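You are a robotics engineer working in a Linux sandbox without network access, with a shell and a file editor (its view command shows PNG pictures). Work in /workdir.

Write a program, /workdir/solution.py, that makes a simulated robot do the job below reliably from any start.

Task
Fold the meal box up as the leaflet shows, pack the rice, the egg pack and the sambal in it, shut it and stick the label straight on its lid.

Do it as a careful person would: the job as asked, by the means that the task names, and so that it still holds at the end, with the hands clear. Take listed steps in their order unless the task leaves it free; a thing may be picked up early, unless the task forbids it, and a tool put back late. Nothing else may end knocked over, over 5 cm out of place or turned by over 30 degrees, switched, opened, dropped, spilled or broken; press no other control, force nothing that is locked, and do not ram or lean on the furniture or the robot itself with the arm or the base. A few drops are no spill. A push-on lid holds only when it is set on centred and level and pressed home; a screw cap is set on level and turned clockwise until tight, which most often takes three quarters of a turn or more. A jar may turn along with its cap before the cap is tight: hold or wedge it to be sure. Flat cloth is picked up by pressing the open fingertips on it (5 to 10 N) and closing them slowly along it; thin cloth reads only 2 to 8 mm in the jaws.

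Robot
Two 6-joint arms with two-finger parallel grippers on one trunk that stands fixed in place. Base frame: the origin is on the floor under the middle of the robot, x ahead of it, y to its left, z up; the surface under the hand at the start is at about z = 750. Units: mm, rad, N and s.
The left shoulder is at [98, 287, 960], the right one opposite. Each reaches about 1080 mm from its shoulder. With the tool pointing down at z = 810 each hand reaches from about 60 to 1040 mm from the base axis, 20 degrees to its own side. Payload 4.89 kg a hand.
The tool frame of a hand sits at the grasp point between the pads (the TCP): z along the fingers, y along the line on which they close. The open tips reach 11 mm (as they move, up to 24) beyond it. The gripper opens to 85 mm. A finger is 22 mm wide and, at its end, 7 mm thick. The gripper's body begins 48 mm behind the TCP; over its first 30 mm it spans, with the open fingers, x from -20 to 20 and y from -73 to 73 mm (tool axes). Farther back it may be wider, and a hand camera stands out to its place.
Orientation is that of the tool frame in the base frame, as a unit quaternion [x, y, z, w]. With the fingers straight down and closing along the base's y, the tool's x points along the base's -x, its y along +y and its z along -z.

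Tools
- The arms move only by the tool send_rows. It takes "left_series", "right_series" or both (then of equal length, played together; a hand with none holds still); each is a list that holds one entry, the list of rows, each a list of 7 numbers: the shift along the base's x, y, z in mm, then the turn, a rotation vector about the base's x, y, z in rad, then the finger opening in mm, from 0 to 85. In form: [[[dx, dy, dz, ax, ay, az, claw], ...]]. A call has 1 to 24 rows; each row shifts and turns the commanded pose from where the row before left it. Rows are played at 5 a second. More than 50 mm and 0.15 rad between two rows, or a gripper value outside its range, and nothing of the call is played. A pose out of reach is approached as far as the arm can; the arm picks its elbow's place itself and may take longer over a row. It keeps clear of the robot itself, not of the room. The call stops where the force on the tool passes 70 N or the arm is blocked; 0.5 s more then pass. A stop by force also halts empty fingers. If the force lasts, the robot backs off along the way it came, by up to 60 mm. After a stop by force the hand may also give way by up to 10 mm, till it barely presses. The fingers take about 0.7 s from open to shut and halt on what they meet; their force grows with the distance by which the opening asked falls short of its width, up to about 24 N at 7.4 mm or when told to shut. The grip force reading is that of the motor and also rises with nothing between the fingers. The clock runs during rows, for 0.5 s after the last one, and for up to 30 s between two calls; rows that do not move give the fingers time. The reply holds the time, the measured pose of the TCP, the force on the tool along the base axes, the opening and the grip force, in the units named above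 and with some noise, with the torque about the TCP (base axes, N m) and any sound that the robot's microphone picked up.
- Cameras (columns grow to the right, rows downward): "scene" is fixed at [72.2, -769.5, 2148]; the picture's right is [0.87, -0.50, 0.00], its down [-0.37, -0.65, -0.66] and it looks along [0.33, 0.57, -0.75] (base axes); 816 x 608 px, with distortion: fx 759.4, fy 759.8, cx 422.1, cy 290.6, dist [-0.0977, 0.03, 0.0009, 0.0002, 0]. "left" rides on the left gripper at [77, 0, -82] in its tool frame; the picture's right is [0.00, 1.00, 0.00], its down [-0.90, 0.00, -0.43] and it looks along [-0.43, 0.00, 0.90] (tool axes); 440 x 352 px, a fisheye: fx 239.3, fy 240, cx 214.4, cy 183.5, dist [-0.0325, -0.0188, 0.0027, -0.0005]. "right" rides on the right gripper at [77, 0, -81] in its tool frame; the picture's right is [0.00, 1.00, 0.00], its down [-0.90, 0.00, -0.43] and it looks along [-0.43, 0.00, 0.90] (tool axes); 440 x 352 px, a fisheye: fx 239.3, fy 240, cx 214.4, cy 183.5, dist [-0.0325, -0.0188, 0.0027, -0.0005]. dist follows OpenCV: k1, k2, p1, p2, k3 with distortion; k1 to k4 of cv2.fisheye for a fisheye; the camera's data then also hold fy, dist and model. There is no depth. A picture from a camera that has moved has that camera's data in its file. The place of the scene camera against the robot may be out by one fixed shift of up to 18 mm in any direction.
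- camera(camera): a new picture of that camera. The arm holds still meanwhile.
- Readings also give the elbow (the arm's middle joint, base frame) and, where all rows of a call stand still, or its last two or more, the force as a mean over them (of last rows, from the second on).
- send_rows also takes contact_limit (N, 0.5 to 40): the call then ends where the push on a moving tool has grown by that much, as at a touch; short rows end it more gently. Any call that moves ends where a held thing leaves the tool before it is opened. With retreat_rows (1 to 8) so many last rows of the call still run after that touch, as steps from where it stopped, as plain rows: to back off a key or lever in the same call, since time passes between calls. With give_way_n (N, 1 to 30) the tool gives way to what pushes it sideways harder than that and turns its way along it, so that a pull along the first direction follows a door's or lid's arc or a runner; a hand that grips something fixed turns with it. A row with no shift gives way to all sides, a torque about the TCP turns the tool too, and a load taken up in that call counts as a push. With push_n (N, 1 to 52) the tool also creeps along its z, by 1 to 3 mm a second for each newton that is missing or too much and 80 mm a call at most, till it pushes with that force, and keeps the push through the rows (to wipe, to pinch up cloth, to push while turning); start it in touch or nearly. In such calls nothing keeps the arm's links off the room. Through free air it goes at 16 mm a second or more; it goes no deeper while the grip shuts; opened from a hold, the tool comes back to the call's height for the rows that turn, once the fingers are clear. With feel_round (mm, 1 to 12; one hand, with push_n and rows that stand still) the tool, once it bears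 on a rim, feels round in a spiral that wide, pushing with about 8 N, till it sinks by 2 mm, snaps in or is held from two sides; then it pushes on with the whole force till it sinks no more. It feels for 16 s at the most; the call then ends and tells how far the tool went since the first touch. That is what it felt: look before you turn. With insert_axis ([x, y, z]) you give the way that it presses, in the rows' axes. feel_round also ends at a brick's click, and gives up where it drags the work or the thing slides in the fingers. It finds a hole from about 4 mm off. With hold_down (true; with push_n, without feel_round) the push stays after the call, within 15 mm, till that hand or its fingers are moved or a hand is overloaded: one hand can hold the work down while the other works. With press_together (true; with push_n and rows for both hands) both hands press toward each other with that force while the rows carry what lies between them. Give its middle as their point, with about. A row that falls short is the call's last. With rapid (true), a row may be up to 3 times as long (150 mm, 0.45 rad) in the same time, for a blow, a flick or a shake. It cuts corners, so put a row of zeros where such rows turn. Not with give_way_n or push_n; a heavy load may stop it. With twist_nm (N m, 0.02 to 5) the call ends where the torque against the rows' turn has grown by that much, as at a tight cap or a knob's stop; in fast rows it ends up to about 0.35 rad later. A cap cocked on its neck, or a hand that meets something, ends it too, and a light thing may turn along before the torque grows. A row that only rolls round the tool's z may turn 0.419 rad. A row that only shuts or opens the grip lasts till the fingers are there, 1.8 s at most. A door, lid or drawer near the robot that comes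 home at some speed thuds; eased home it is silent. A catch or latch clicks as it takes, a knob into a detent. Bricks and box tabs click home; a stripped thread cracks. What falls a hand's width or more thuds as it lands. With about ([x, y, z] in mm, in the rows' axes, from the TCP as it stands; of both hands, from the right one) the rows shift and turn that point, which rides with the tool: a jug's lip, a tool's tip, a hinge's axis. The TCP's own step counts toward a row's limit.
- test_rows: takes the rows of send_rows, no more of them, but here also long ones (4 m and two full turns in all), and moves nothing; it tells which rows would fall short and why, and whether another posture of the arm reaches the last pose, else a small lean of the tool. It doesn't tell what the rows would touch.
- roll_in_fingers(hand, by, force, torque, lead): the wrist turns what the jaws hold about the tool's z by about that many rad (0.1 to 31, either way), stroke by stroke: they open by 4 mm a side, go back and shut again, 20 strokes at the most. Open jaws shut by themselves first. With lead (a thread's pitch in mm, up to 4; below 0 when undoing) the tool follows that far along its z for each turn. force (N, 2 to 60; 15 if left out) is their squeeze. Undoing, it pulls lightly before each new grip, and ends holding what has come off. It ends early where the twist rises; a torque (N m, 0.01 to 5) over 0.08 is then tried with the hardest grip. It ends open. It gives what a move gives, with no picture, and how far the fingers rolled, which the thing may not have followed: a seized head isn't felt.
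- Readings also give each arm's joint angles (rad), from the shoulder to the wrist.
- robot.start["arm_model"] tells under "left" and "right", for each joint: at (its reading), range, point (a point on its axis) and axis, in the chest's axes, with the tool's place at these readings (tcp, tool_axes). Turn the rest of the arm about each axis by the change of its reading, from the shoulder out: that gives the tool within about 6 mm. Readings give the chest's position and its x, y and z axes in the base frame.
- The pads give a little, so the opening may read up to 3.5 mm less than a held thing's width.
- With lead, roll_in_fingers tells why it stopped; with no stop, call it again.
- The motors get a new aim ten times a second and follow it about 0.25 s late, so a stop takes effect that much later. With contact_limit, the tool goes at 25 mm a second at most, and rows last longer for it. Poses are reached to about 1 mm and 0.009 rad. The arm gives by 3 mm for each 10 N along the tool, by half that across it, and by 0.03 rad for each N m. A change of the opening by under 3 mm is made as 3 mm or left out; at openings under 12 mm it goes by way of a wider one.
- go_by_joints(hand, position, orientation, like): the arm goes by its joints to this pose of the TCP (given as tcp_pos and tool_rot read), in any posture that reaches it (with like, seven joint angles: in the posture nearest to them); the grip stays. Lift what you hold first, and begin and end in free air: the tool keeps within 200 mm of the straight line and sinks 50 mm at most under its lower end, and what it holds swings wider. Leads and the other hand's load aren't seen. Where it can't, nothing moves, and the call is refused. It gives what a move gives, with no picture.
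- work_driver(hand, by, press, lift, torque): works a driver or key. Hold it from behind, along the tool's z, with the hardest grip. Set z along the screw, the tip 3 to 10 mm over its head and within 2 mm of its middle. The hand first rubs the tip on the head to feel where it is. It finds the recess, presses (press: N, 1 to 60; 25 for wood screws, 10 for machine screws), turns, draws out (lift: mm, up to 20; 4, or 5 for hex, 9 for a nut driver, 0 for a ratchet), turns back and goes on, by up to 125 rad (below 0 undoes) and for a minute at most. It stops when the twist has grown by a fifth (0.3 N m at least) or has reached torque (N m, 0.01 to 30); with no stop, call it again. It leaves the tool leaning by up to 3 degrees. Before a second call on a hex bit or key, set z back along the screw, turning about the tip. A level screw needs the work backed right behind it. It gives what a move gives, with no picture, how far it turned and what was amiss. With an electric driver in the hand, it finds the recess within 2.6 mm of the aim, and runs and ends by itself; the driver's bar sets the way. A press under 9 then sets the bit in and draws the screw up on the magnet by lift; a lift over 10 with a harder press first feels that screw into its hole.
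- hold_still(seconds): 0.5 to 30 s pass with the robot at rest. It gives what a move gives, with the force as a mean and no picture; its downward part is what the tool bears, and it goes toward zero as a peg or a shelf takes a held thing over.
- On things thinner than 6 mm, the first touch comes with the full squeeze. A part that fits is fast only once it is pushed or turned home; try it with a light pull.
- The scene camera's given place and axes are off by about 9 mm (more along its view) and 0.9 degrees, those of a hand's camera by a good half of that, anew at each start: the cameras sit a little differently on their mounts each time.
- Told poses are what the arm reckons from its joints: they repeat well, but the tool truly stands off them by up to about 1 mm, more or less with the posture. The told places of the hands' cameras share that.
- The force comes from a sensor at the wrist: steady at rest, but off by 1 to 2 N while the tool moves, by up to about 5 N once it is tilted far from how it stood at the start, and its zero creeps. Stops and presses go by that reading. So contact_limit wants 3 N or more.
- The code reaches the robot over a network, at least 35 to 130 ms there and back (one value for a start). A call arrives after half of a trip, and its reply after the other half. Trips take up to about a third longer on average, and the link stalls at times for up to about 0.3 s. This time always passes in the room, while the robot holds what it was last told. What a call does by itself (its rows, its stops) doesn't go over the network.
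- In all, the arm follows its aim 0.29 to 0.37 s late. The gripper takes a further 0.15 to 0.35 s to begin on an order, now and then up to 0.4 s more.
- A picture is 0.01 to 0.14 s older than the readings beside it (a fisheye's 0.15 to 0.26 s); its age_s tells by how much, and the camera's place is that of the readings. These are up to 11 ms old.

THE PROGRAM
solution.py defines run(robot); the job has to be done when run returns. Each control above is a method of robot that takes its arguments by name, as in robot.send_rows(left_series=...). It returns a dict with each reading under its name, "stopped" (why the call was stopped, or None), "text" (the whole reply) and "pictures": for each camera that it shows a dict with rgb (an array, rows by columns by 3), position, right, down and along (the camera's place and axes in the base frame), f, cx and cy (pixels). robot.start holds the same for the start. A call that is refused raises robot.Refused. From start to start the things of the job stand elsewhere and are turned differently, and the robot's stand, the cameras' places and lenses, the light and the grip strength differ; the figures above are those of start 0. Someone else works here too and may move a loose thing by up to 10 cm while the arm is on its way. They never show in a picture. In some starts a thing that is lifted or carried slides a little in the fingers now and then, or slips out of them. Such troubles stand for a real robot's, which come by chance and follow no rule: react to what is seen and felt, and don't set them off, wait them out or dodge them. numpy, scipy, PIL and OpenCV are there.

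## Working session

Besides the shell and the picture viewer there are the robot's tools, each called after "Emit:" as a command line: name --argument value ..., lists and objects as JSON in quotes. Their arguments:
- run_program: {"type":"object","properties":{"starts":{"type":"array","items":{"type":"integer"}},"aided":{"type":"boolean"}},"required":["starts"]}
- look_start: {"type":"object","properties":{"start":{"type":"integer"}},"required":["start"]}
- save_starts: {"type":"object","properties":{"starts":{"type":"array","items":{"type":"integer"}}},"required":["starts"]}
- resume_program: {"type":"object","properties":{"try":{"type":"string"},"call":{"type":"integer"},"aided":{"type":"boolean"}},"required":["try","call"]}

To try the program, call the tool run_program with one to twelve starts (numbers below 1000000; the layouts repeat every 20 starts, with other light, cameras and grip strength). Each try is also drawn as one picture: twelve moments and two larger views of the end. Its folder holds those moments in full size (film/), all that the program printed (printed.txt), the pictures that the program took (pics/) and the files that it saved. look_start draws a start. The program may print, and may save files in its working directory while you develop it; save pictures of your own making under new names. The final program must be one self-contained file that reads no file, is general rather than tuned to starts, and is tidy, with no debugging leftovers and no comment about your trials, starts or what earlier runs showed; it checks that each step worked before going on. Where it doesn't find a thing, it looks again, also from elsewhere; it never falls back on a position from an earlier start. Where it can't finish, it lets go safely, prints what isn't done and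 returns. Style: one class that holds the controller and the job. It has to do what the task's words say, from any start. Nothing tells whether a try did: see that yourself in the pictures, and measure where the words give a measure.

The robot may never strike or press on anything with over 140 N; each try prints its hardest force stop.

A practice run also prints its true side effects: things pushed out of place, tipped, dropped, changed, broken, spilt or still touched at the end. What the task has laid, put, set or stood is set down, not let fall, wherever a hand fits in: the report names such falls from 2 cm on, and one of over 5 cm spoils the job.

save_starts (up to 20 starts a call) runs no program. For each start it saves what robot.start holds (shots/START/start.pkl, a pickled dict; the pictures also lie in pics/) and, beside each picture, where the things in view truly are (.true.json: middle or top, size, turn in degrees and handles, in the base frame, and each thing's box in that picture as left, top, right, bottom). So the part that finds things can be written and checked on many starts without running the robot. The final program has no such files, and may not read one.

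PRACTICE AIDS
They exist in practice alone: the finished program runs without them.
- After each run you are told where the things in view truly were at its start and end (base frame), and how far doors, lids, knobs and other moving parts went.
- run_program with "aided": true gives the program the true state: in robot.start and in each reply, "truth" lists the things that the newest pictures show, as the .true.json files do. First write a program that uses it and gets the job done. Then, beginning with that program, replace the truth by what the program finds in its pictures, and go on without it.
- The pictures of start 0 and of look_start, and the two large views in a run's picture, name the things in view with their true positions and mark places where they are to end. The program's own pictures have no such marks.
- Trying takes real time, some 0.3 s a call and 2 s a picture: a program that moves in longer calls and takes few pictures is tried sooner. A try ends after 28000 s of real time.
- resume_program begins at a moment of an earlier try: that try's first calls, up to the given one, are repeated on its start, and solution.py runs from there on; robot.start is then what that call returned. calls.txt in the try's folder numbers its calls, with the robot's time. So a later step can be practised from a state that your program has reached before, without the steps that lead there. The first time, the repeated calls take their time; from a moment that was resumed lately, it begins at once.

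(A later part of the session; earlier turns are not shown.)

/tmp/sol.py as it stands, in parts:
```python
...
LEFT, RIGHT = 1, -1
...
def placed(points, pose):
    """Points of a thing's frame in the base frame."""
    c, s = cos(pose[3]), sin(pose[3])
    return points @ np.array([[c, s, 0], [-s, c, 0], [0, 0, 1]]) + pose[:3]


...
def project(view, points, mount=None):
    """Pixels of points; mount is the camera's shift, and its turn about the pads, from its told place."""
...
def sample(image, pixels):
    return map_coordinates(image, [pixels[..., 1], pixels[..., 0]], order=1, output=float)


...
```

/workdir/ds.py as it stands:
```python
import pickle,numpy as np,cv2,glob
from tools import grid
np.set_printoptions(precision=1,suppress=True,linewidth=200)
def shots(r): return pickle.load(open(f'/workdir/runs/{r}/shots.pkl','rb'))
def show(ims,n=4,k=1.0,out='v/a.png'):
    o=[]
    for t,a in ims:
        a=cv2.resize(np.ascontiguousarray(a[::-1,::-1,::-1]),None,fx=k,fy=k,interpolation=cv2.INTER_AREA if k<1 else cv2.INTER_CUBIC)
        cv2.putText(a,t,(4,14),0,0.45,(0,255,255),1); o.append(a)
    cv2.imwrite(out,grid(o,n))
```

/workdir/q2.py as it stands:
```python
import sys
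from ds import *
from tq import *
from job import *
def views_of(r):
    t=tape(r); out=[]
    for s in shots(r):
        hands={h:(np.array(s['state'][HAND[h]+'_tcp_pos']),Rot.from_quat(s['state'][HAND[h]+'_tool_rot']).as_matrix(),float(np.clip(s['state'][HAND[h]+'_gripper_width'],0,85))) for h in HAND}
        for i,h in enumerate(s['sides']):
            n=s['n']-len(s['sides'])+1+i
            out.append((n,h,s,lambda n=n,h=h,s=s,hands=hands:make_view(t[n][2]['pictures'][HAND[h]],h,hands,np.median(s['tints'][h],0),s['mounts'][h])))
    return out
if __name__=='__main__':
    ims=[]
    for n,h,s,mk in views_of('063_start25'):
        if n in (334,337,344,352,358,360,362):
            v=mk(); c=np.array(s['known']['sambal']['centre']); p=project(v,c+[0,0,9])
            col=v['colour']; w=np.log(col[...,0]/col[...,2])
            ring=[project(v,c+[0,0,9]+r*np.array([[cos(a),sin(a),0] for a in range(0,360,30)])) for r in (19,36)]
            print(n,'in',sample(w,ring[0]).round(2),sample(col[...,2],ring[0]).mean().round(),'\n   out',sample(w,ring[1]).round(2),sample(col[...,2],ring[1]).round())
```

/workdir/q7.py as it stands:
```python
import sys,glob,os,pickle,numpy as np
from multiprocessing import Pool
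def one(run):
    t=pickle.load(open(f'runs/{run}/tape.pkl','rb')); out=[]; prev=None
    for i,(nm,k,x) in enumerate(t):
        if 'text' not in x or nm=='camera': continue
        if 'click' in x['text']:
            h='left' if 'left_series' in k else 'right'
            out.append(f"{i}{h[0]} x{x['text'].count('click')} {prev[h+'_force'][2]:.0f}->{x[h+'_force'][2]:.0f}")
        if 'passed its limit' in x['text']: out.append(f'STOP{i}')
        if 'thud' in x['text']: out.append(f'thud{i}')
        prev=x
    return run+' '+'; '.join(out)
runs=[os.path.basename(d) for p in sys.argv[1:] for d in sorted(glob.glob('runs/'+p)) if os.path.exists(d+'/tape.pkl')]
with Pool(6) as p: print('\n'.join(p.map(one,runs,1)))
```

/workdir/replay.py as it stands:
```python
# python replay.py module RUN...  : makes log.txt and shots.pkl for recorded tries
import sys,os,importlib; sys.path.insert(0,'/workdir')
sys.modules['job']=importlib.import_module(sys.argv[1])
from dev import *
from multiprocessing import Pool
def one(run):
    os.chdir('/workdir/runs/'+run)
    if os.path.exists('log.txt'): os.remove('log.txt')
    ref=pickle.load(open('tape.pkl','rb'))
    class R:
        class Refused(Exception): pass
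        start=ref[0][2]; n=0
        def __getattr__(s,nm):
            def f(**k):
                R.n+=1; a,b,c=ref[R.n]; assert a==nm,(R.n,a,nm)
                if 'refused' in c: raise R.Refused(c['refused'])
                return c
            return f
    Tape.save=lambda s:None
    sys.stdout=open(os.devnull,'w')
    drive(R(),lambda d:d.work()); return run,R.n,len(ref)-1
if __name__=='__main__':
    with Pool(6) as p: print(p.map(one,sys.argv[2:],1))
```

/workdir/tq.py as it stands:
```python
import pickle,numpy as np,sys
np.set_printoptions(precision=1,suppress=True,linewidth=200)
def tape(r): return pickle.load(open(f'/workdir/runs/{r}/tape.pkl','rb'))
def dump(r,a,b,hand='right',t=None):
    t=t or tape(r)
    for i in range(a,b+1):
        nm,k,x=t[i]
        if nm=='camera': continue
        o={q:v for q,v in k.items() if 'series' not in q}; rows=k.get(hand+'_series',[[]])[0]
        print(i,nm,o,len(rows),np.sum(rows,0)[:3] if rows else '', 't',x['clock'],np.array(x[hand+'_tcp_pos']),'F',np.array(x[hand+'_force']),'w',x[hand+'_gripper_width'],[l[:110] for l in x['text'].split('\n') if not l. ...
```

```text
truly, at the start (base frame, mm): meal box middle [546.0, -25.0, 751.0], turned -63.0 degrees; rice middle [682.0, 287.0, 768.0], turned -7.0 degrees; meal box inside top [549.0, -23.0, 753.0], turned -63.0 degrees; egg pack middle [692.0, 371.0, 768.0], turned -7.0 degrees; sambal middle [702.0, 450.0, 767.0], turned -7.0 degrees; label middle [680.0, -339.0, 825.0], turned -69.0 degrees; meal board middle [693.0, 376.0, 765.0], turned -7.0 degrees; meal box right front ear middle [516.0, -177.0, 751.0], turned to -0.0 degrees (shut 90.0, open 0.0); meal box right outer wall middle [607.0, -145.0, 751.0], turned to -0.0 degrees (shut 90.0, open 0.0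); meal box right wall top middle [625.0, -181.0, 751.0], turned to 0.0 degrees (shut 90.0, open 0.0); meal box front wall middle [460.0, -69.0, 751.0], turned to 0.0 degrees (shut 90.0, open 0.0); meal box right inner wall middle [643.0, -216.0, 751.0], turned to 0.0 degrees (shut 90.0, open 0.0); meal box right back ear middle [686.0, -91.0, 751.0], turned to 0.0 degrees (shut 90.0, open 0.0); meal box left lid wing middle [666.0, 164.0, 751.0], turned to 0.0 degrees (shut 90.0, open 0.0); meal box back wall middle [632.0, 19.0, 751.0], turned to -0.0 degrees (shut 90.0, open 0.0); label feeder middle [714.0, -326.0, 787.0], turned -69.0 degrees
truly, at the end (base frame, mm): label middle [524.0, -60.0, 824.0], turned -92.0 degrees; meal box left wall top middle [525.0, 55.0, 825.0], turned to 86.6 degrees (shut 90.0, open 0.0); meal box right wall top middle [522.0, -135.0, 824.0], turned to 92.9 degrees (shut 90.0, open 0.0); meal box left outer wall middle [525.0, 59.0, 788.0], turned to 89.6 degrees (shut 90.0, open 0.0); meal box right outer wall middle [522.0, -138.0, 788.0], turned to 89.6 degrees (shut 90.0, open 0.0); meal box left lid wing middle [527.0, 47.0, 795.0], turned to 89.2 degrees (shut 90.0, open 0.0); meal box right lid wing middle [524.0, -127.0, 795.0], turned to 89.2 degrees (shut 90.0, open 0.0); meal box left inner wall middle [525.0, 51.0, 789.0], turned to 92.8 degrees (shut 90.0, open 0.0); meal box right inner wall middle [522.0, -131.0, 788.0], turned to 86.5 degrees (shut 90.0, open 0.0); label feeder middle [714.0, -326.0, 787.0], turned -69.0 degrees; meal box lid middle [524.0, -40.0, 822.0], turned to 91.5 degrees (shut 90.0, open 0.0); meal box front wall middle [463.0, -39.0, 788.0], turned to 89.4 degrees (shut 90.0, open 0.0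); meal box tuck flap middle [466.0, -39.0, 787.0], turned to 88.1 degrees (shut 90.0, open 0.0); meal box back wall middle [584.0, -41.0, 788.0], turned to 90.8 degrees (shut 90.0, open 0.0); meal board middle [693.0, 376.0, 765.0], turned -7.0 degrees
truly, parts that move: meal box right front ear turns from 90 (shut) to 0 (open) degrees: -0 at the start, -28.4 to 154.8 on the way, 89.5 at the end; meal box right outer wall turns from 90 (shut) to 0 (open) degrees: -0 at the start, -0.3 to 90.4 on the way, 89.6 at the end; meal box right wall top turns from 90 (shut) to 0 (open) degrees: 0 at the start, -0.7 to 94.3 on the way, 92.9 at the end; meal box front wall turns from 90 (shut) to 0 (open) degrees: 0 at the start, 0 to 148.8 on the way, 89.4 at the end; meal box right inner wall turns from 90 (shut) to 0 (open) degrees: 0 at the start, 0 to 137.6 on the way, 86.5 at the end; meal box right back ear turns from 90 (shut) to 0 (open) degrees: 0 at the start, -45.3 to 149.7 on the way, 89.6 at the end; meal box left lid wing turns from 90 (shut) to 0 (open) degrees: 0 at the start, 0 to 149 on the way, 89.2 at the end; meal box back wall turns from 90 (shut) to 0 (open) degrees: -0 at the start, -0 to 153.1 on the way, 90.8 at the end
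The label lies 0 mm and 0.7 degrees from its place.
The box is packed, shut and labelled.

start 515: the program ran to its end; ended at 808 s after 501 calls; force stops 0; side effects: none; picture: runs/076_start515/film.png
truly, at the start (base frame, mm): meal box middle [546.0, 10.0, 751.0], turned -82.0 degrees; rice middle [755.0, 400.0, 768.0], turned 80.0 degrees; meal box inside top [550.0, 10.0, 753.0], turned -82.0 degrees; egg pack middle [671.0, 415.0, 768.0], turned 80.0 degrees; sambal middle [593.0, 429.0, 767.0], turned 80.0 degrees; label middle [631.0, -329.0, 825.0], turned -74.0 degrees; meal box right outer wall middle [564.0, -124.0, 751.0], turned to -0.0 degrees (shut 90.0, open 0.0); meal box right wall top middle [570.0, -164.0, 751.0], turned to 0.0 degrees (shut 90.0, open 0.0); meal box right front ear middle [468.0, -124.0, 751.0], turned to -0.0 degrees (shut 90.0, open 0.0); meal box right inner wall middle [575.0, -202.0, 751.0], turned to 0.0 degrees (shut 90.0, open 0.0); meal box right back ear middle [657.0, -98.0, 751.0], turned to 0.0 degrees (shut 90.0, open 0.0); meal board middle [666.0, 416.0, 765.0], turned 80.0 degrees; meal box front wall middle [450.0, -4.0, 751.0], turned to 0.0 degrees (shut 90.0, open 0.0); meal box back wall middle [642.0, 23.0, 751.0], turned to -0.0 degrees (shut 90.0, open 0.0); label feeder middle [667.0, -319.0, 787.0], turned -74.0 degrees; meal box right lid wing middle [752.0, -77.0, 751.0], turned to 0.0 degrees (shut 90.0, open 0.0)
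truly, at the end (base frame, mm): label middle [535.0, 22.0, 824.0], turned -91.0 degrees; meal box left wall top middle [536.0, 138.0, 824.0], turned to 92.5 degrees (shut 90.0, open 0.0); meal box right wall top middle [534.0, -53.0, 824.0], turned to 93.3 degrees (shut 90.0, open 0.0); meal box left outer wall middle [536.0, 141.0, 788.0], turned to 89.6 degrees (shut 90.0, open 0.0); meal box right outer wall middle [534.0, -56.0, 788.0], turned to 89.6 degrees (shut 90.0, open 0.0); meal box left lid wing middle [537.0, 130.0, 795.0], turned to 89.2 degrees (shut 90.0, open 0.0); meal box right lid wing middle [536.0, -45.0, 795.0], turned to 89.2 degrees (shut 90.0, open 0.0); meal box left inner wall middle [536.0, 134.0, 788.0], turned to 86.9 degrees (shut 90.0, open 0.0); meal box right inner wall middle [534.0, -49.0, 788.0], turned to 86.2 degrees (shut 90.0, open 0.0); label feeder middle [667.0, -319.0, 787.0], turned -74.0 degrees; meal box lid middle [536.0, 42.0, 822.0], turned to 91.5 degrees (shut 90.0, open 0.0); meal board middle [666.0, 416.0, 765.0], turned 80.0 degrees; meal box front wall middle [474.0, 43.0, 788.0], turned to 89.4 degrees (shut 90.0, open 0.0); meal box back wall middle [595.0, 42.0, 788.0], turned to 90.8 degrees (shut 90.0, open 0.0)
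truly, parts that move: meal box right outer wall turns from 90 (shut) to 0 (open) degrees: -0 at the start, -0.3 to 90.3 on the way, 89.6 at the end; meal box right wall top turns from 90 (shut) to 0 (open) degrees: 0 at the start, -0.5 to 94.4 on the way, 93.3 at the end; meal box right front ear turns from 90 (shut) to 0 (open) degrees: -0 at the start, -28.1 to 152.6 on the way, 89.5 at the end; meal box right inner wall turns from 90 (shut) to 0 (open) degrees: 0 at the start, 0 to 137.2 on the way, 86.2 at the end; meal box right back ear turns from 90 (shut) to 0 (open) degrees: 0 at the start, -40.4 to 149.6 on the way, 89.6 at the end; meal box front wall turns from 90 (shut) to 0 (open) degrees: 0 at the start, 0 to 148.7 on the way, 89.4 at the end; meal box back wall turns from 90 (shut) to 0 (open) degrees: -0 at the start, -0 to 151.8 on the way, 90.8 at the end; meal box right lid wing turns from 90 (shut) to 0 (open) degrees: 0 at the start, 0 to 150 on the way, 89.2 at the end
The label lies 0 mm and 0.2 degrees from its place.
The box is packed, shut and labelled.

start 516: the program ran to its end; ended at 823 s after 512 calls; force stops 0; side effects: none; picture: runs/076_start516/film.png
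truly, at the start (base frame, mm): meal box middle [612.0, -19.0, 751.0], turned -121.0 degrees; rice middle [686.0, 296.0, 768.0], turned 105.0 degrees; meal box inside top [615.0, -21.0, 753.0], turned -121.0 degrees; egg pack middle [604.0, 273.0, 768.0], turned 105.0 degrees; sambal middle [527.0, 252.0, 767.0], turned 105.0 degrees; label middle [622.0, -443.0, 825.0], turned -91.0 degrees; meal box right wall top middle [522.0, -169.0, 751.0], turned to 0.0 degrees (shut 90.0, open 0.0); meal box right outer wall middle [542.0, -135.0, 751.0], turned to -0.0 degrees (shut 90.0, open 0.0); meal box right inner wall middle [502.0, -203.0, 751.0], turned to 0.0 degrees (shut 90.0, open 0.0); meal board middle [600.0, 272.0, 765.0], turned 105.0 degrees; meal box right back ear middle [631.0, -173.0, 751.0], turned to 0.0 degrees (shut 90.0, open 0.0); meal box right front ear middle [467.0, -74.0, 751.0], turned to -0.0 degrees (shut 90.0, open 0.0); meal box left front ear middle [593.0, 135.0, 751.0], turned to -0.0 degrees (shut 90.0, open 0.0); meal box left inner wall middle [722.0, 165.0, 751.0], turned to 0.0 degrees (shut 90.0, open 0.0); meal box left wall top middle [702.0, 131.0, 751.0], turned to 0.0 degrees (shut 90.0, open 0.0); meal box left outer wall middle [681.0, 97.0, 751.0], turned to -0.0 degrees (shut 90.0, open 0.0)
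truly, at the end (base frame, mm): label middle [624.0, -32.0, 824.0], turned -91.0 degrees; meal box right wall top middle [624.0, -107.0, 824.0], turned to 93.2 degrees (shut 90.0, open 0.0); meal box left wall top middle [623.0, 84.0, 824.0], turned to 92.2 degrees (shut 90.0, open 0.0); meal board middle [600.0, 272.0, 765.0], turned 105.0 degrees; meal box right outer wall middle [624.0, -110.0, 788.0], turned to 89.6 degrees (shut 90.0, open 0.0); meal box left outer wall middle [623.0, 87.0, 788.0], turned to 89.6 degrees (shut 90.0, open 0.0); meal box right lid wing middle [626.0, -99.0, 795.0], turned to 89.2 degrees (shut 90.0, open 0.0); meal box right inner wall middle [624.0, -103.0, 788.0], turned to 86.3 degrees (shut 90.0, open 0.0); meal box left inner wall middle [623.0, 80.0, 788.0], turned to 87.2 degrees (shut 90.0, open 0.0); label feeder middle [659.0, -444.0, 787.0], turned -91.0 degrees; meal box lid middle [624.0, -11.0, 822.0], turned to 91.5 degrees (shut 90.0, open 0.0); meal box front wall middle [563.0, -12.0, 788.0], turned to 89.4 degrees (shut 90.0, open 0.0); meal box tuck flap middle [566.0, -12.0, 787.0], turned to 88.1 degrees (shut 90.0, open 0.0); meal box back wall middle [684.0, -11.0, 788.0], turned to 90.8 degrees (shut 90.0, open 0.0)
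truly, parts that move: meal box right wall top turns from 90 (shut) to 0 (open) degrees: 0 at the start, -0.6 to 94.5 on the way, 93.2 at the end; meal box right outer wall turns from 90 (shut) to 0 (open) degrees: -0 at the start, -0 to 90.4 on the way, 89.6 at the end; meal box right inner wall turns from 90 (shut) to 0 (open) degrees: 0 at the start, 0 to 134.6 on the way, 86.3 at the end; meal box right back ear turns from 90 (shut) to 0 (open) degrees: 0 at the start, -43.6 to 146.4 on the way, 89.6 at the end; meal box right front ear turns from 90 (shut) to 0 (open) degrees: -0 at the start, -10.3 to 148.8 on the way, 89.5 at the end; meal box left front ear turns from 90 (shut) to 0 (open) degrees: -0 at the start, -27.8 to 152.5 on the way, 89.5 at the end; meal box left inner wall turns from 90 (shut) to 0 (open) degrees: 0 at the start, 0 to 136.6 on the way, 87.2 at the end; meal box left wall top turns from 90 (shut) to 0 (open) degrees: 0 at the start, -0.5 to 94.4 on the way, 92.2 at the end
The label lies 1 mm and 1.4 degrees from its place.
The box is packed, shut and labelled.

start 518: the program ran to its end; ended at 797 s after 523 calls; force stops 0; side effects: none; picture: runs/076_start518/film.png
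truly, at the start (base frame, mm): meal box middle [601.0, -41.0, 751.0], turned -89.0 degrees; rice middle [749.0, 355.0, 768.0], turned 111.0 degrees; meal box inside top [605.0, -41.0, 753.0], turned -89.0 degrees; egg pack middle [670.0, 325.0, 768.0], turned 111.0 degrees; sambal middle [595.0, 296.0, 767.0], turned 111.0 degrees; label middle [636.0, -407.0, 825.0], turned -90.0 degrees; meal box right front ear middle [508.0, -166.0, 751.0], turned to -0.0 degrees (shut 90.0, open 0.0); meal box right outer wall middle [604.0, -176.0, 751.0], turned to -0.0 degrees (shut 90.0, open 0.0); meal box front wall middle [504.0, -44.0, 751.0], turned to 0.0 degrees (shut 90.0, open 0.0); meal box right wall top middle [605.0, -216.0, 751.0], turned to 0.0 degrees (shut 90.0, open 0.0); meal box right inner wall middle [606.0, -256.0, 751.0], turned to 0.0 degrees (shut 90.0, open 0.0); meal board middle [665.0, 323.0, 765.0], turned 111.0 degrees; meal box right back ear middle [699.0, -161.0, 751.0], turned to 0.0 degrees (shut 90.0, open 0.0); meal box back wall middle [698.0, -39.0, 751.0], turned to -0.0 degrees (shut 90.0, open 0.0); meal box left inner wall middle [596.0, 173.0, 751.0], turned to 0.0 degrees (shut 90.0, open 0.0); meal box left front ear middle [502.0, 78.0, 751.0], turned to -0.0 degrees (shut 90.0, open 0.0)
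truly, at the end (base frame, mm): label middle [605.0, -4.0, 824.0], turned -92.0 degrees; meal box right wall top middle [603.0, -77.0, 824.0], turned to 91.3 degrees (shut 90.0, open 0.0); meal box left wall top middle [605.0, 113.0, 824.0], turned to 92.3 degrees (shut 90.0, open 0.0); meal box right outer wall middle [603.0, -81.0, 788.0], turned to 89.6 degrees (shut 90.0, open 0.0); meal box left outer wall middle [605.0, 116.0, 788.0], turned to 89.6 degrees (shut 90.0, open 0.0); meal board middle [665.0, 323.0, 765.0], turned 111.0 degrees; meal box left lid wing middle [607.0, 105.0, 795.0], turned to 89.2 degrees (shut 90.0, open 0.0); meal box right inner wall middle [603.0, -74.0, 788.0], turned to 88.1 degrees (shut 90.0, open 0.0); meal box left inner wall middle [605.0, 109.0, 788.0], turned to 87.1 degrees (shut 90.0, open 0.0); label feeder middle [673.0, -407.0, 787.0], turned -90.0 degrees; meal box lid middle [605.0, 18.0, 822.0], turned to 91.5 degrees (shut 90.0, open 0.0); meal box front wall middle [543.0, 19.0, 788.0], turned to 89.4 degrees (shut 90.0, open 0.0)
truly, parts that move: meal box right front ear turns from 90 (shut) to 0 (open) degrees: -0 at the start, -9.6 to 153.5 on the way, 89.5 at the end; meal box right outer wall turns from 90 (shut) to 0 (open) degrees: -0 at the start, -0 to 90.3 on the way, 89.6 at the end; meal box front wall turns from 90 (shut) to 0 (open) degrees: 0 at the start, 0 to 148 on the way, 89.4 at the end; meal box right wall top turns from 90 (shut) to 0 (open) degrees: 0 at the start, -0.7 to 92.9 on the way, 91.3 at the end; meal box right inner wall turns from 90 (shut) to 0 (open) degrees: 0 at the start, 0 to 136.5 on the way, 88.1 at the end; meal box right back ear turns from 90 (shut) to 0 (open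) degrees: 0 at the start, -36.9 to 151.9 on the way, 89.6 at the end; meal box back wall turns from 90 (shut) to 0 (open) degrees: -0 at the start, -0 to 150.9 on the way, 90.8 at the end; meal box left inner wall turns from 90 (shut) to 0 (open) degrees: 0 at the start, 0 to 136.4 on the way, 87.1 at the end
The label lies 1 mm and 1.3 degrees from its place.
The box is packed, shut and labelled.

start 503: the program ran to its end; ended at 805 s after 532 calls; force stops 0; side effects: none; picture: runs/076_start503/film.png
truly, at the start (base frame, mm): meal box middle [642.0, 77.0, 751.0], turned -119.0 degrees; rice middle [561.0, 445.0, 768.0], turned -101.0 degrees; meal box inside top [646.0, 75.0, 753.0], turned -119.0 degrees; egg pack middle [644.0, 429.0, 768.0], turned -101.0 degrees; sambal middle [723.0, 414.0, 767.0], turned -101.0 degrees; label middle [739.0, -235.0, 825.0], turned -75.0 degrees; meal box left front ear middle [617.0, 230.0, 751.0], turned to -0.0 degrees (shut 90.0, open 0.0); meal board middle [649.0, 428.0, 765.0], turned -101.0 degrees; meal box right inner wall middle [539.0, -110.0, 751.0], turned to 0.0 degrees (shut 90.0, open 0.0); meal box right wall top middle [558.0, -76.0, 751.0], turned to 0.0 degrees (shut 90.0, open 0.0); meal box right outer wall middle [577.0, -41.0, 751.0], turned to -0.0 degrees (shut 90.0, open 0.0); meal box front wall middle [558.0, 124.0, 751.0], turned to 0.0 degrees (shut 90.0, open 0.0); meal box right back ear middle [667.0, -76.0, 751.0], turned to 0.0 degrees (shut 90.0, open 0.0); meal box right front ear middle [500.0, 16.0, 751.0], turned to -0.0 degrees (shut 90.0, open 0.0); meal box left wall top middle [727.0, 230.0, 751.0], turned to 0.0 degrees (shut 90.0, open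 0.0); meal box left outer wall middle [707.0, 195.0, 751.0], turned to -0.0 degrees (shut 90.0, open 0.0)
truly, at the end (base frame, mm): label middle [615.0, 35.0, 824.0], turned -103.0 degrees; meal box left wall top middle [636.0, 146.0, 824.0], turned to 92.3 degrees (shut 90.0, open 0.0); meal box right wall top middle [598.0, -40.0, 824.0], turned to 92.7 degrees (shut 90.0, open 0.0); meal box left outer wall middle [637.0, 149.0, 788.0], turned to 89.6 degrees (shut 90.0, open 0.0); meal box right outer wall middle [597.0, -44.0, 788.0], turned to 89.6 degrees (shut 90.0, open 0.0); meal box left lid wing middle [636.0, 138.0, 795.0], turned to 89.2 degrees (shut 90.0, open 0.0); meal box right lid wing middle [601.0, -33.0, 795.0], turned to 89.2 degrees (shut 90.0, open 0.0); meal box left inner wall middle [636.0, 142.0, 788.0], turned to 87.1 degrees (shut 90.0, open 0.0); meal box right inner wall middle [599.0, -37.0, 788.0], turned to 86.7 degrees (shut 90.0, open 0.0); meal board middle [649.0, 428.0, 765.0], turned -101.0 degrees; meal box lid middle [618.0, 53.0, 822.0], turned to 91.5 degrees (shut 90.0, open 0.0); label feeder middle [774.0, -225.0, 787.0], turned -75.0 degrees; meal box front wall middle [558.0, 65.0, 788.0], turned to 89.4 degrees (shut 90.0, open 0.0)
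truly, parts that move: meal box left front ear turns from 90 (shut) to 0 (open) degrees: -0 at the start, -26.8 to 151.4 on the way, 89.5 at the end; meal box right inner wall turns from 90 (shut) to 0 (open) degrees: 0 at the start, 0 to 135.8 on the way, 86.7 at the end; meal box right wall top turns from 90 (shut) to 0 (open) degrees: 0 at the start, -0.7 to 94.2 on the way, 92.7 at the end; meal box right outer wall turns from 90 (shut) to 0 (open) degrees: -0 at the start, -0 to 90.3 on the way, 89.6 at the end; meal box front wall turns from 90 (shut) to 0 (open) degrees: 0 at the start, 0 to 148 on the way, 89.4 at the end; meal box right back ear turns from 90 (shut) to 0 (open) degrees: 0 at the start, -13.6 to 149.1 on the way, 89.5 at the end; meal box right front ear turns from 90 (shut) to 0 (open) degrees: -0 at the start, -9.5 to 151.8 on the way, 89.5 at the end; meal box left wall top turns from 90 (shut) to 0 (open) degrees: 0 at the start, -0.6 to 94.4 on the way, 92.3 at the end
The label lies 1 mm and 1.5 degrees from its place.
The box is packed, shut and labelled.

start 507: the program ran to its end; ended at 825 s after 521 calls; force stops 0; side effects: none; picture: runs/076_start507/film.png
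truly, at the start (base frame, mm): meal box middle [376.0, -76.0, 751.0], turned -86.0 degrees; rice middle [647.0, 336.0, 768.0], turned 163.0 degrees; meal box inside top [380.0, -76.0, 753.0], turned -86.0 degrees; egg pack middle [622.0, 255.0, 768.0], turned 163.0 degrees; sambal middle [598.0, 179.0, 767.0], turned 163.0 degrees; label middle [530.0, -462.0, 825.0], turned -79.0 degrees; meal board middle [620.0, 250.0, 765.0], turned 163.0 degrees; meal box right lid wing middle [576.0, -177.0, 751.0], turned to 0.0 degrees (shut 90.0, open 0.0); meal box right back ear middle [480.0, -191.0, 751.0], turned to 0.0 degrees (shut 90.0, open 0.0); meal box right wall top middle [388.0, -250.0, 751.0], turned to 0.0 degrees (shut 90.0, open 0.0); meal box right inner wall middle [390.0, -290.0, 751.0], turned to 0.0 degrees (shut 90.0, open 0.0); meal box right outer wall middle [385.0, -211.0, 751.0], turned to -0.0 degrees (shut 90.0, open 0.0); label feeder middle [567.0, -455.0, 787.0], turned -79.0 degrees; meal box lid middle [568.0, -63.0, 751.0], turned to -0.0 degrees (shut 90.0, open 0.0); meal box back wall middle [473.0, -70.0, 751.0], turned to -0.0 degrees (shut 90.0, open 0.0); meal box tuck flap middle [660.0, -57.0, 751.0], turned to -0.0 degrees (shut 90.0, open 0.0)
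truly, at the end (base frame, mm): label middle [503.0, -74.0, 824.0], turned -100.0 degrees; meal box right wall top middle [489.0, -148.0, 824.0], turned to 90.9 degrees (shut 90.0, open 0.0); meal box left wall top middle [523.0, 39.0, 824.0], turned to 91.5 degrees (shut 90.0, open 0.0); meal box right outer wall middle [489.0, -151.0, 788.0], turned to 89.6 degrees (shut 90.0, open 0.0); meal box left outer wall middle [524.0, 43.0, 788.0], turned to 89.6 degrees (shut 90.0, open 0.0); meal box right lid wing middle [492.0, -141.0, 795.0], turned to 89.2 degrees (shut 90.0, open 0.0); meal box left lid wing middle [523.0, 31.0, 795.0], turned to 89.2 degrees (shut 90.0, open 0.0); meal box right inner wall middle [490.0, -144.0, 788.0], turned to 88.5 degrees (shut 90.0, open 0.0); meal box left inner wall middle [522.0, 36.0, 788.0], turned to 87.9 degrees (shut 90.0, open 0.0); meal board middle [620.0, 250.0, 765.0], turned 163.0 degrees; label feeder middle [567.0, -455.0, 787.0], turned -79.0 degrees; meal box lid middle [507.0, -55.0, 822.0], turned to 91.5 degrees (shut 90.0, open 0.0); meal box front wall middle [446.0, -44.0, 788.0], turned to 89.4 degrees (shut 90.0, open 0.0)
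truly, parts that move: meal box right lid wing turns from 90 (shut) to 0 (open) degrees: 0 at the start, 0 to 152.4 on the way, 89.2 at the end; meal box right back ear turns from 90 (shut) to 0 (open) degrees: 0 at the start, -41.4 to 147.9 on the way, 89.5 at the end; meal box right wall top turns from 90 (shut) to 0 (open) degrees: 0 at the start, -0.1 to 91.7 on the way, 90.9 at the end; meal box right inner wall turns from 90 (shut) to 0 (open) degrees: 0 at the start, 0 to 136.1 on the way, 88.5 at the end; meal box right outer wall turns from 90 (shut) to 0 (open) degrees: -0 at the start, -0 to 90.3 on the way, 89.6 at the end; meal box lid turns from 90 (shut) to 0 (open) degrees: -0 at the start, -0.9 to 91.5 on the way, 91.5 at the end; meal box back wall turns from 90 (shut) to 0 (open) degrees: -0 at the start, -0 to 152 on the way, 90.8 at the end; meal box tuck flap turns from 90 (shut) to 0 (open) degrees: -0 at the start, -1.4 to 117.6 on the way, 88.1 at the end
The label lies 0 mm and 0.1 degrees from its place.
The box is packed, shut and labelled.
```

View /workdir/runs/076_start509/film.png

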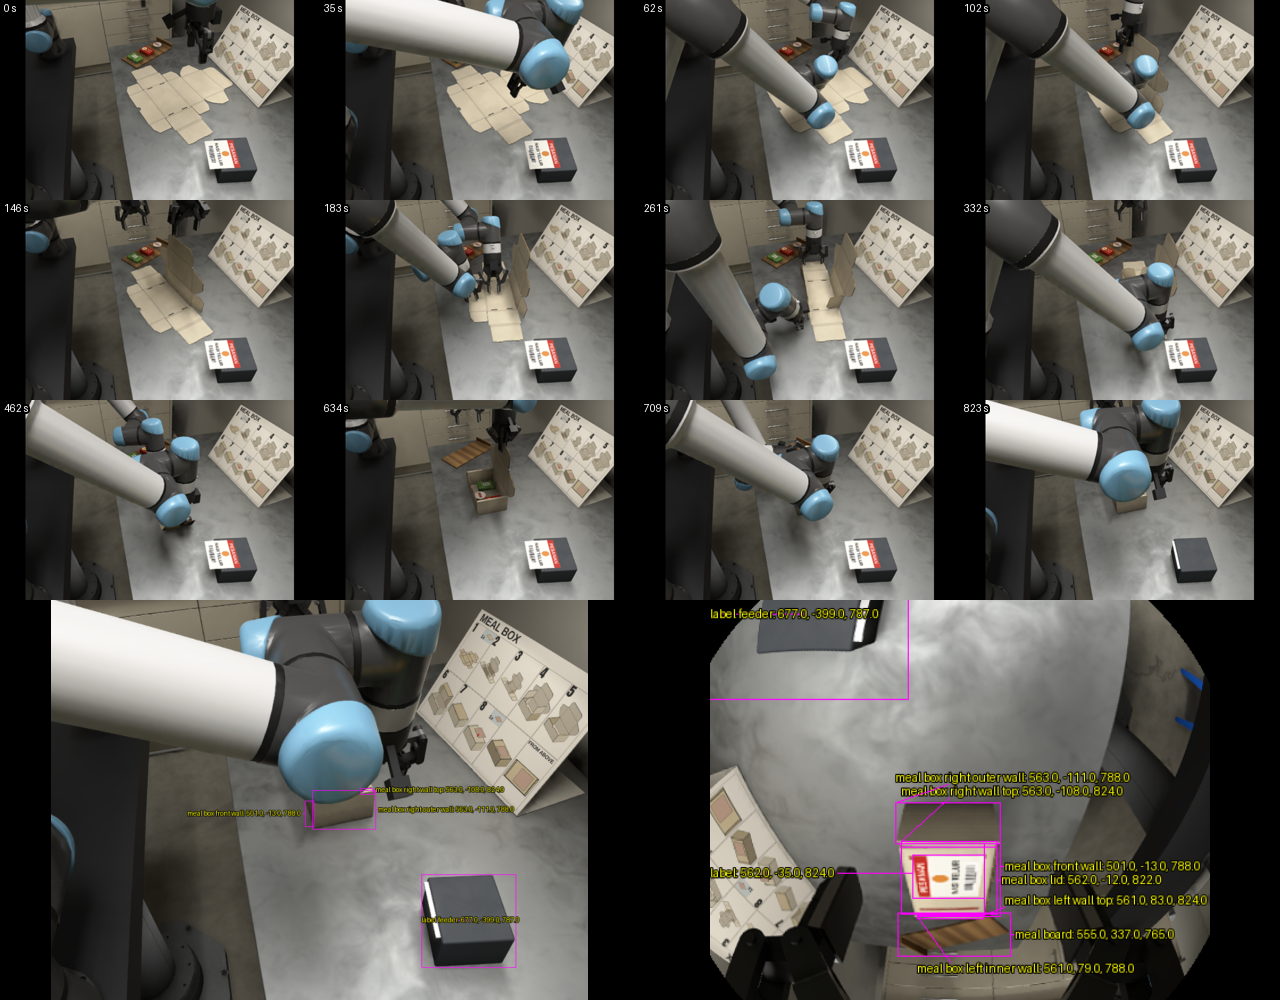

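```bash
cd /workdir; (OMP_NUM_THREADS=1 timeout 570 python replay.py job_076 $(cd runs; ls -d 076_*)) > /dev/null; python q7.py '076_*'; for d in runs/076_*; do echo -n "${d: -3} "; grep -o "^calibrated [^#]*" $d/log.txt | tr -d '\n'; grep -o "L0\.[0-3][0-9]None" $d/log.txt | tr '\n' ' '; grep -o "^over lid [^#]*" $d/log.txt; done
```

```text
076_start503 289l x2 4->24; 329r x2 20->34
076_start505 260l x2 4->25; 305r x2 5->25
076_start507 273l x2 41->47; 323r x2 28->39
076_start508 264l x2 5->25; 302r x2 8->24
076_start509 249l x2 9->23; 301r x2 22->39
076_start511 312l x2 51->53; 349r x2 6->27
076_start512 265l x2 40->46; 304r x2 24->35
076_start513 276l x2 26->41; 324r x2 10->23
076_start514 261l x2 32->41; 297r x2 7->24
076_start515 253l x2 7->24; 302r x2 6->27
076_start516 255l x2 7->23; 306r x2 9->25
076_start518 272l x2 22->37; 322r x2 24->33
503 calibrated [1.0, 0.98, 1.0, 0.99, 1.0, 1.0, 0.99, 0.95] over lid [-9.6 -1.3 4.6] 
505 calibrated [1.0, 0.99, 0.99, 0.98, 1.0, 1.0, 0.99, 0.99] over lid [-11.7 0.8 4.7] 
507 calibrated [0.92, 0.85, 0.53, 0.93, 0.87, 0.9, 0.66, 0.87] over lid [-10.2 1.1 5.5] 
508 calibrated [1.0, 0.98, 1.0, 0.99, 1.0, 0.97, 0.97, 0.92] L0.32None over lid [-6.1 2. 3.5] 
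509 calibrated [0.99, 0.97, 0.98, 0.97, 0.99, 0.99, 0.97, 0.97] over lid [-9.6 -0.7 5.2] 
511 calibrated [1.0, 0.99, 0.98, 1.0, 1.0, 1.0, 0.99, 0.96] over lid [-7.1 2.1 5.9] 
512 calibrated [0.98, 0.93, 0.73, 0.98, 0.95, 0.91, 0.69, 0.93] L0.27None over lid [-9.9 -2.9 4.5] 
513 calibrated [0.88, 0.89, 0.59, 0.98, 0.83, 0.82, 0.38, 0.62] over lid [-8.4 -2.1 2.3] 
514 calibrated [1.0, 0.98, 0.98, 0.98, 0.99, 0.98, 0.98, 1.0] L0.27None L0.32None over lid [-9.3 6.3 6.] 
515 calibrated [0.98, 0.97, 0.96, 0.98, 0.98, 0.99, 0.97, 0.98] over lid [-9.5 3.3 5.8] 
516 calibrated [0.99, 0.99, 1.0, 1.0, 1.0, 0.98, 0.99, 0.98] over lid [-8.2 0.2 5.4] 
518 calibrated [1.0, 1.0, 1.0, 0.97, 1.0, 0.99, 0.99, 0.98] L0.29None over lid [-10.4 3.6 5.8] 
```

```bash
cd /workdir; cat > q10.py <<'P'
import sys,glob,os
from ds import *
from tq import *
ims=[[],[]]
for d in sorted(glob.glob('runs/'+sys.argv[1])):
    r=os.path.basename(d); t=tape(r); S=shots(r)
    a=[s for s in S if s['tag'].startswith('packed')][-2]; b=[s for s in S if s['tag'].startswith('out')][0]
    for k,s in enumerate((a,b)):
        im=t[s['n']-1][2]['pictures']['left']['rgb']
        ims[k].append((r[-3:],im[60:260,75:365]))
show(ims[0]+ims[1],6)
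P
python q10.py '076_*'
```

```text
(no output)
```

View /workdir/v/a.png

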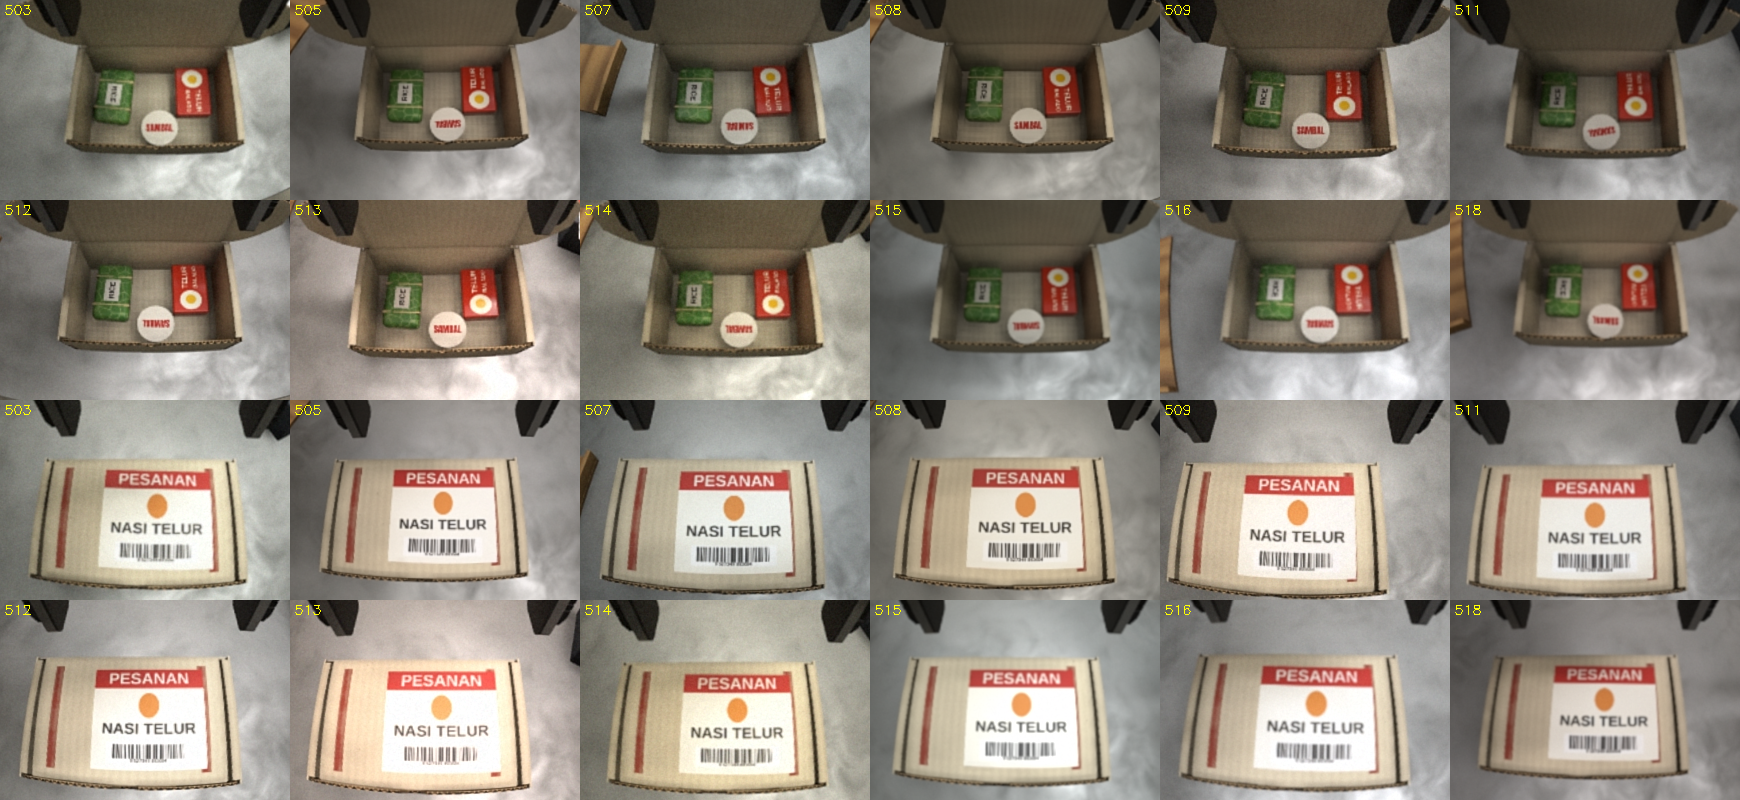

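```bash
cd /workdir; python - <<'P'
from q2 import *
r='076_start509'; ims=[]
V=views_of(r)
def top(v,s):
    u,w=np.mgrid[75:-75:-0.25,110:-110:-0.25]
    px=project(v,placed(np.stack([u,w,0*u+76],-1),s['box']))
    return np.uint8(np.stack([sample(v['rgb'][...,k],px) for k in range(3)],-1))[::-1,::-1]
for n,h,s,mk in V:
    if h==LEFT and s['shape'].get('lid',0)>85 and s['tag'][:3] in('lid','out'): ims.append((f"{n} {s['tag']}",top(mk(),s)))
show([ims[0],ims[1]],2)
P
python - <<'P'
import cv2
a=cv2.imread('/workdir/v/a.png'); b=cv2.imread('/workdir/runs/076_start509/film.png')[600:830,410:590]
b=cv2.resize(b,None,fx=600/230,fy=600/230,interpolation=cv2.INTER_CUBIC)[:600]
import numpy as np
cv2.imwrite('/workdir/v/a.png',cv2.resize(np.hstack([a,b]),None,fx=.75,fy=.75,interpolation=cv2.INTER_AREA))
P
```

```text
(no output)
```

View /workdir/v/a.png

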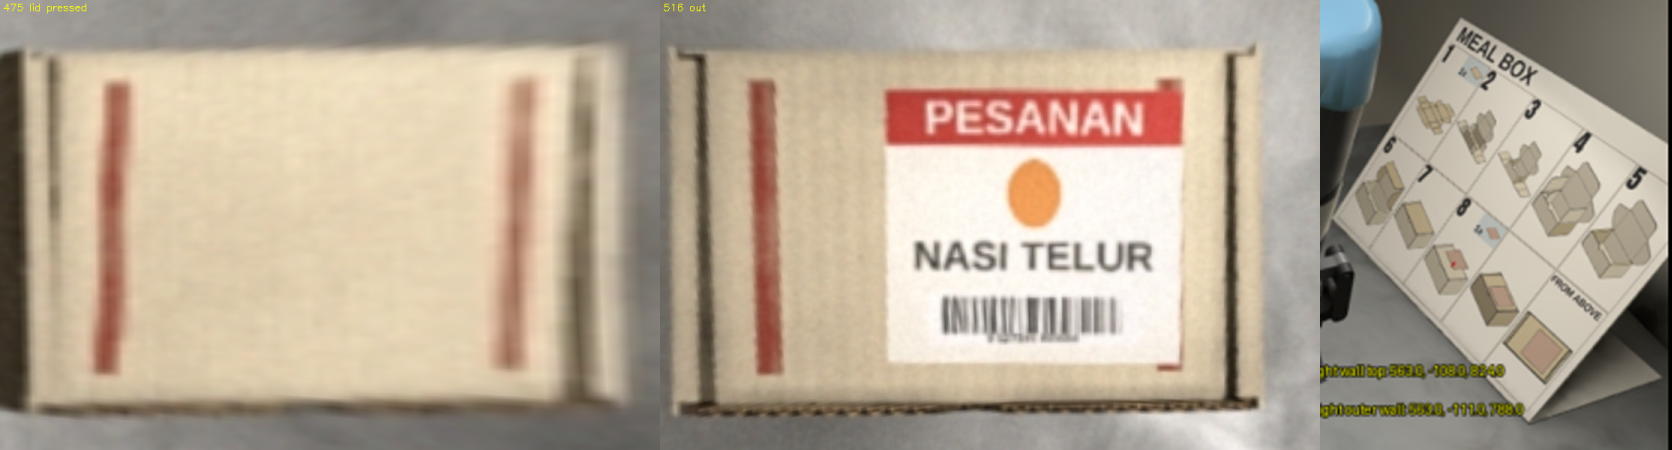

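```bash
cd /workdir; python - <<'P'
import glob,os,json
from ds import *
from tq import *
done={}
for d in sorted(glob.glob('runs/07[36]_*')):
    r=os.path.basename(d); k=int(r[-3:])%20
    if k in done: continue
    t=tape(r); done[k]=(str(k),t[8][2]['pictures']['left']['rgb'][225:345,70:370])
show([done[k] for k in sorted(done)],4,1.45)
P
```

```text
(no output)
```

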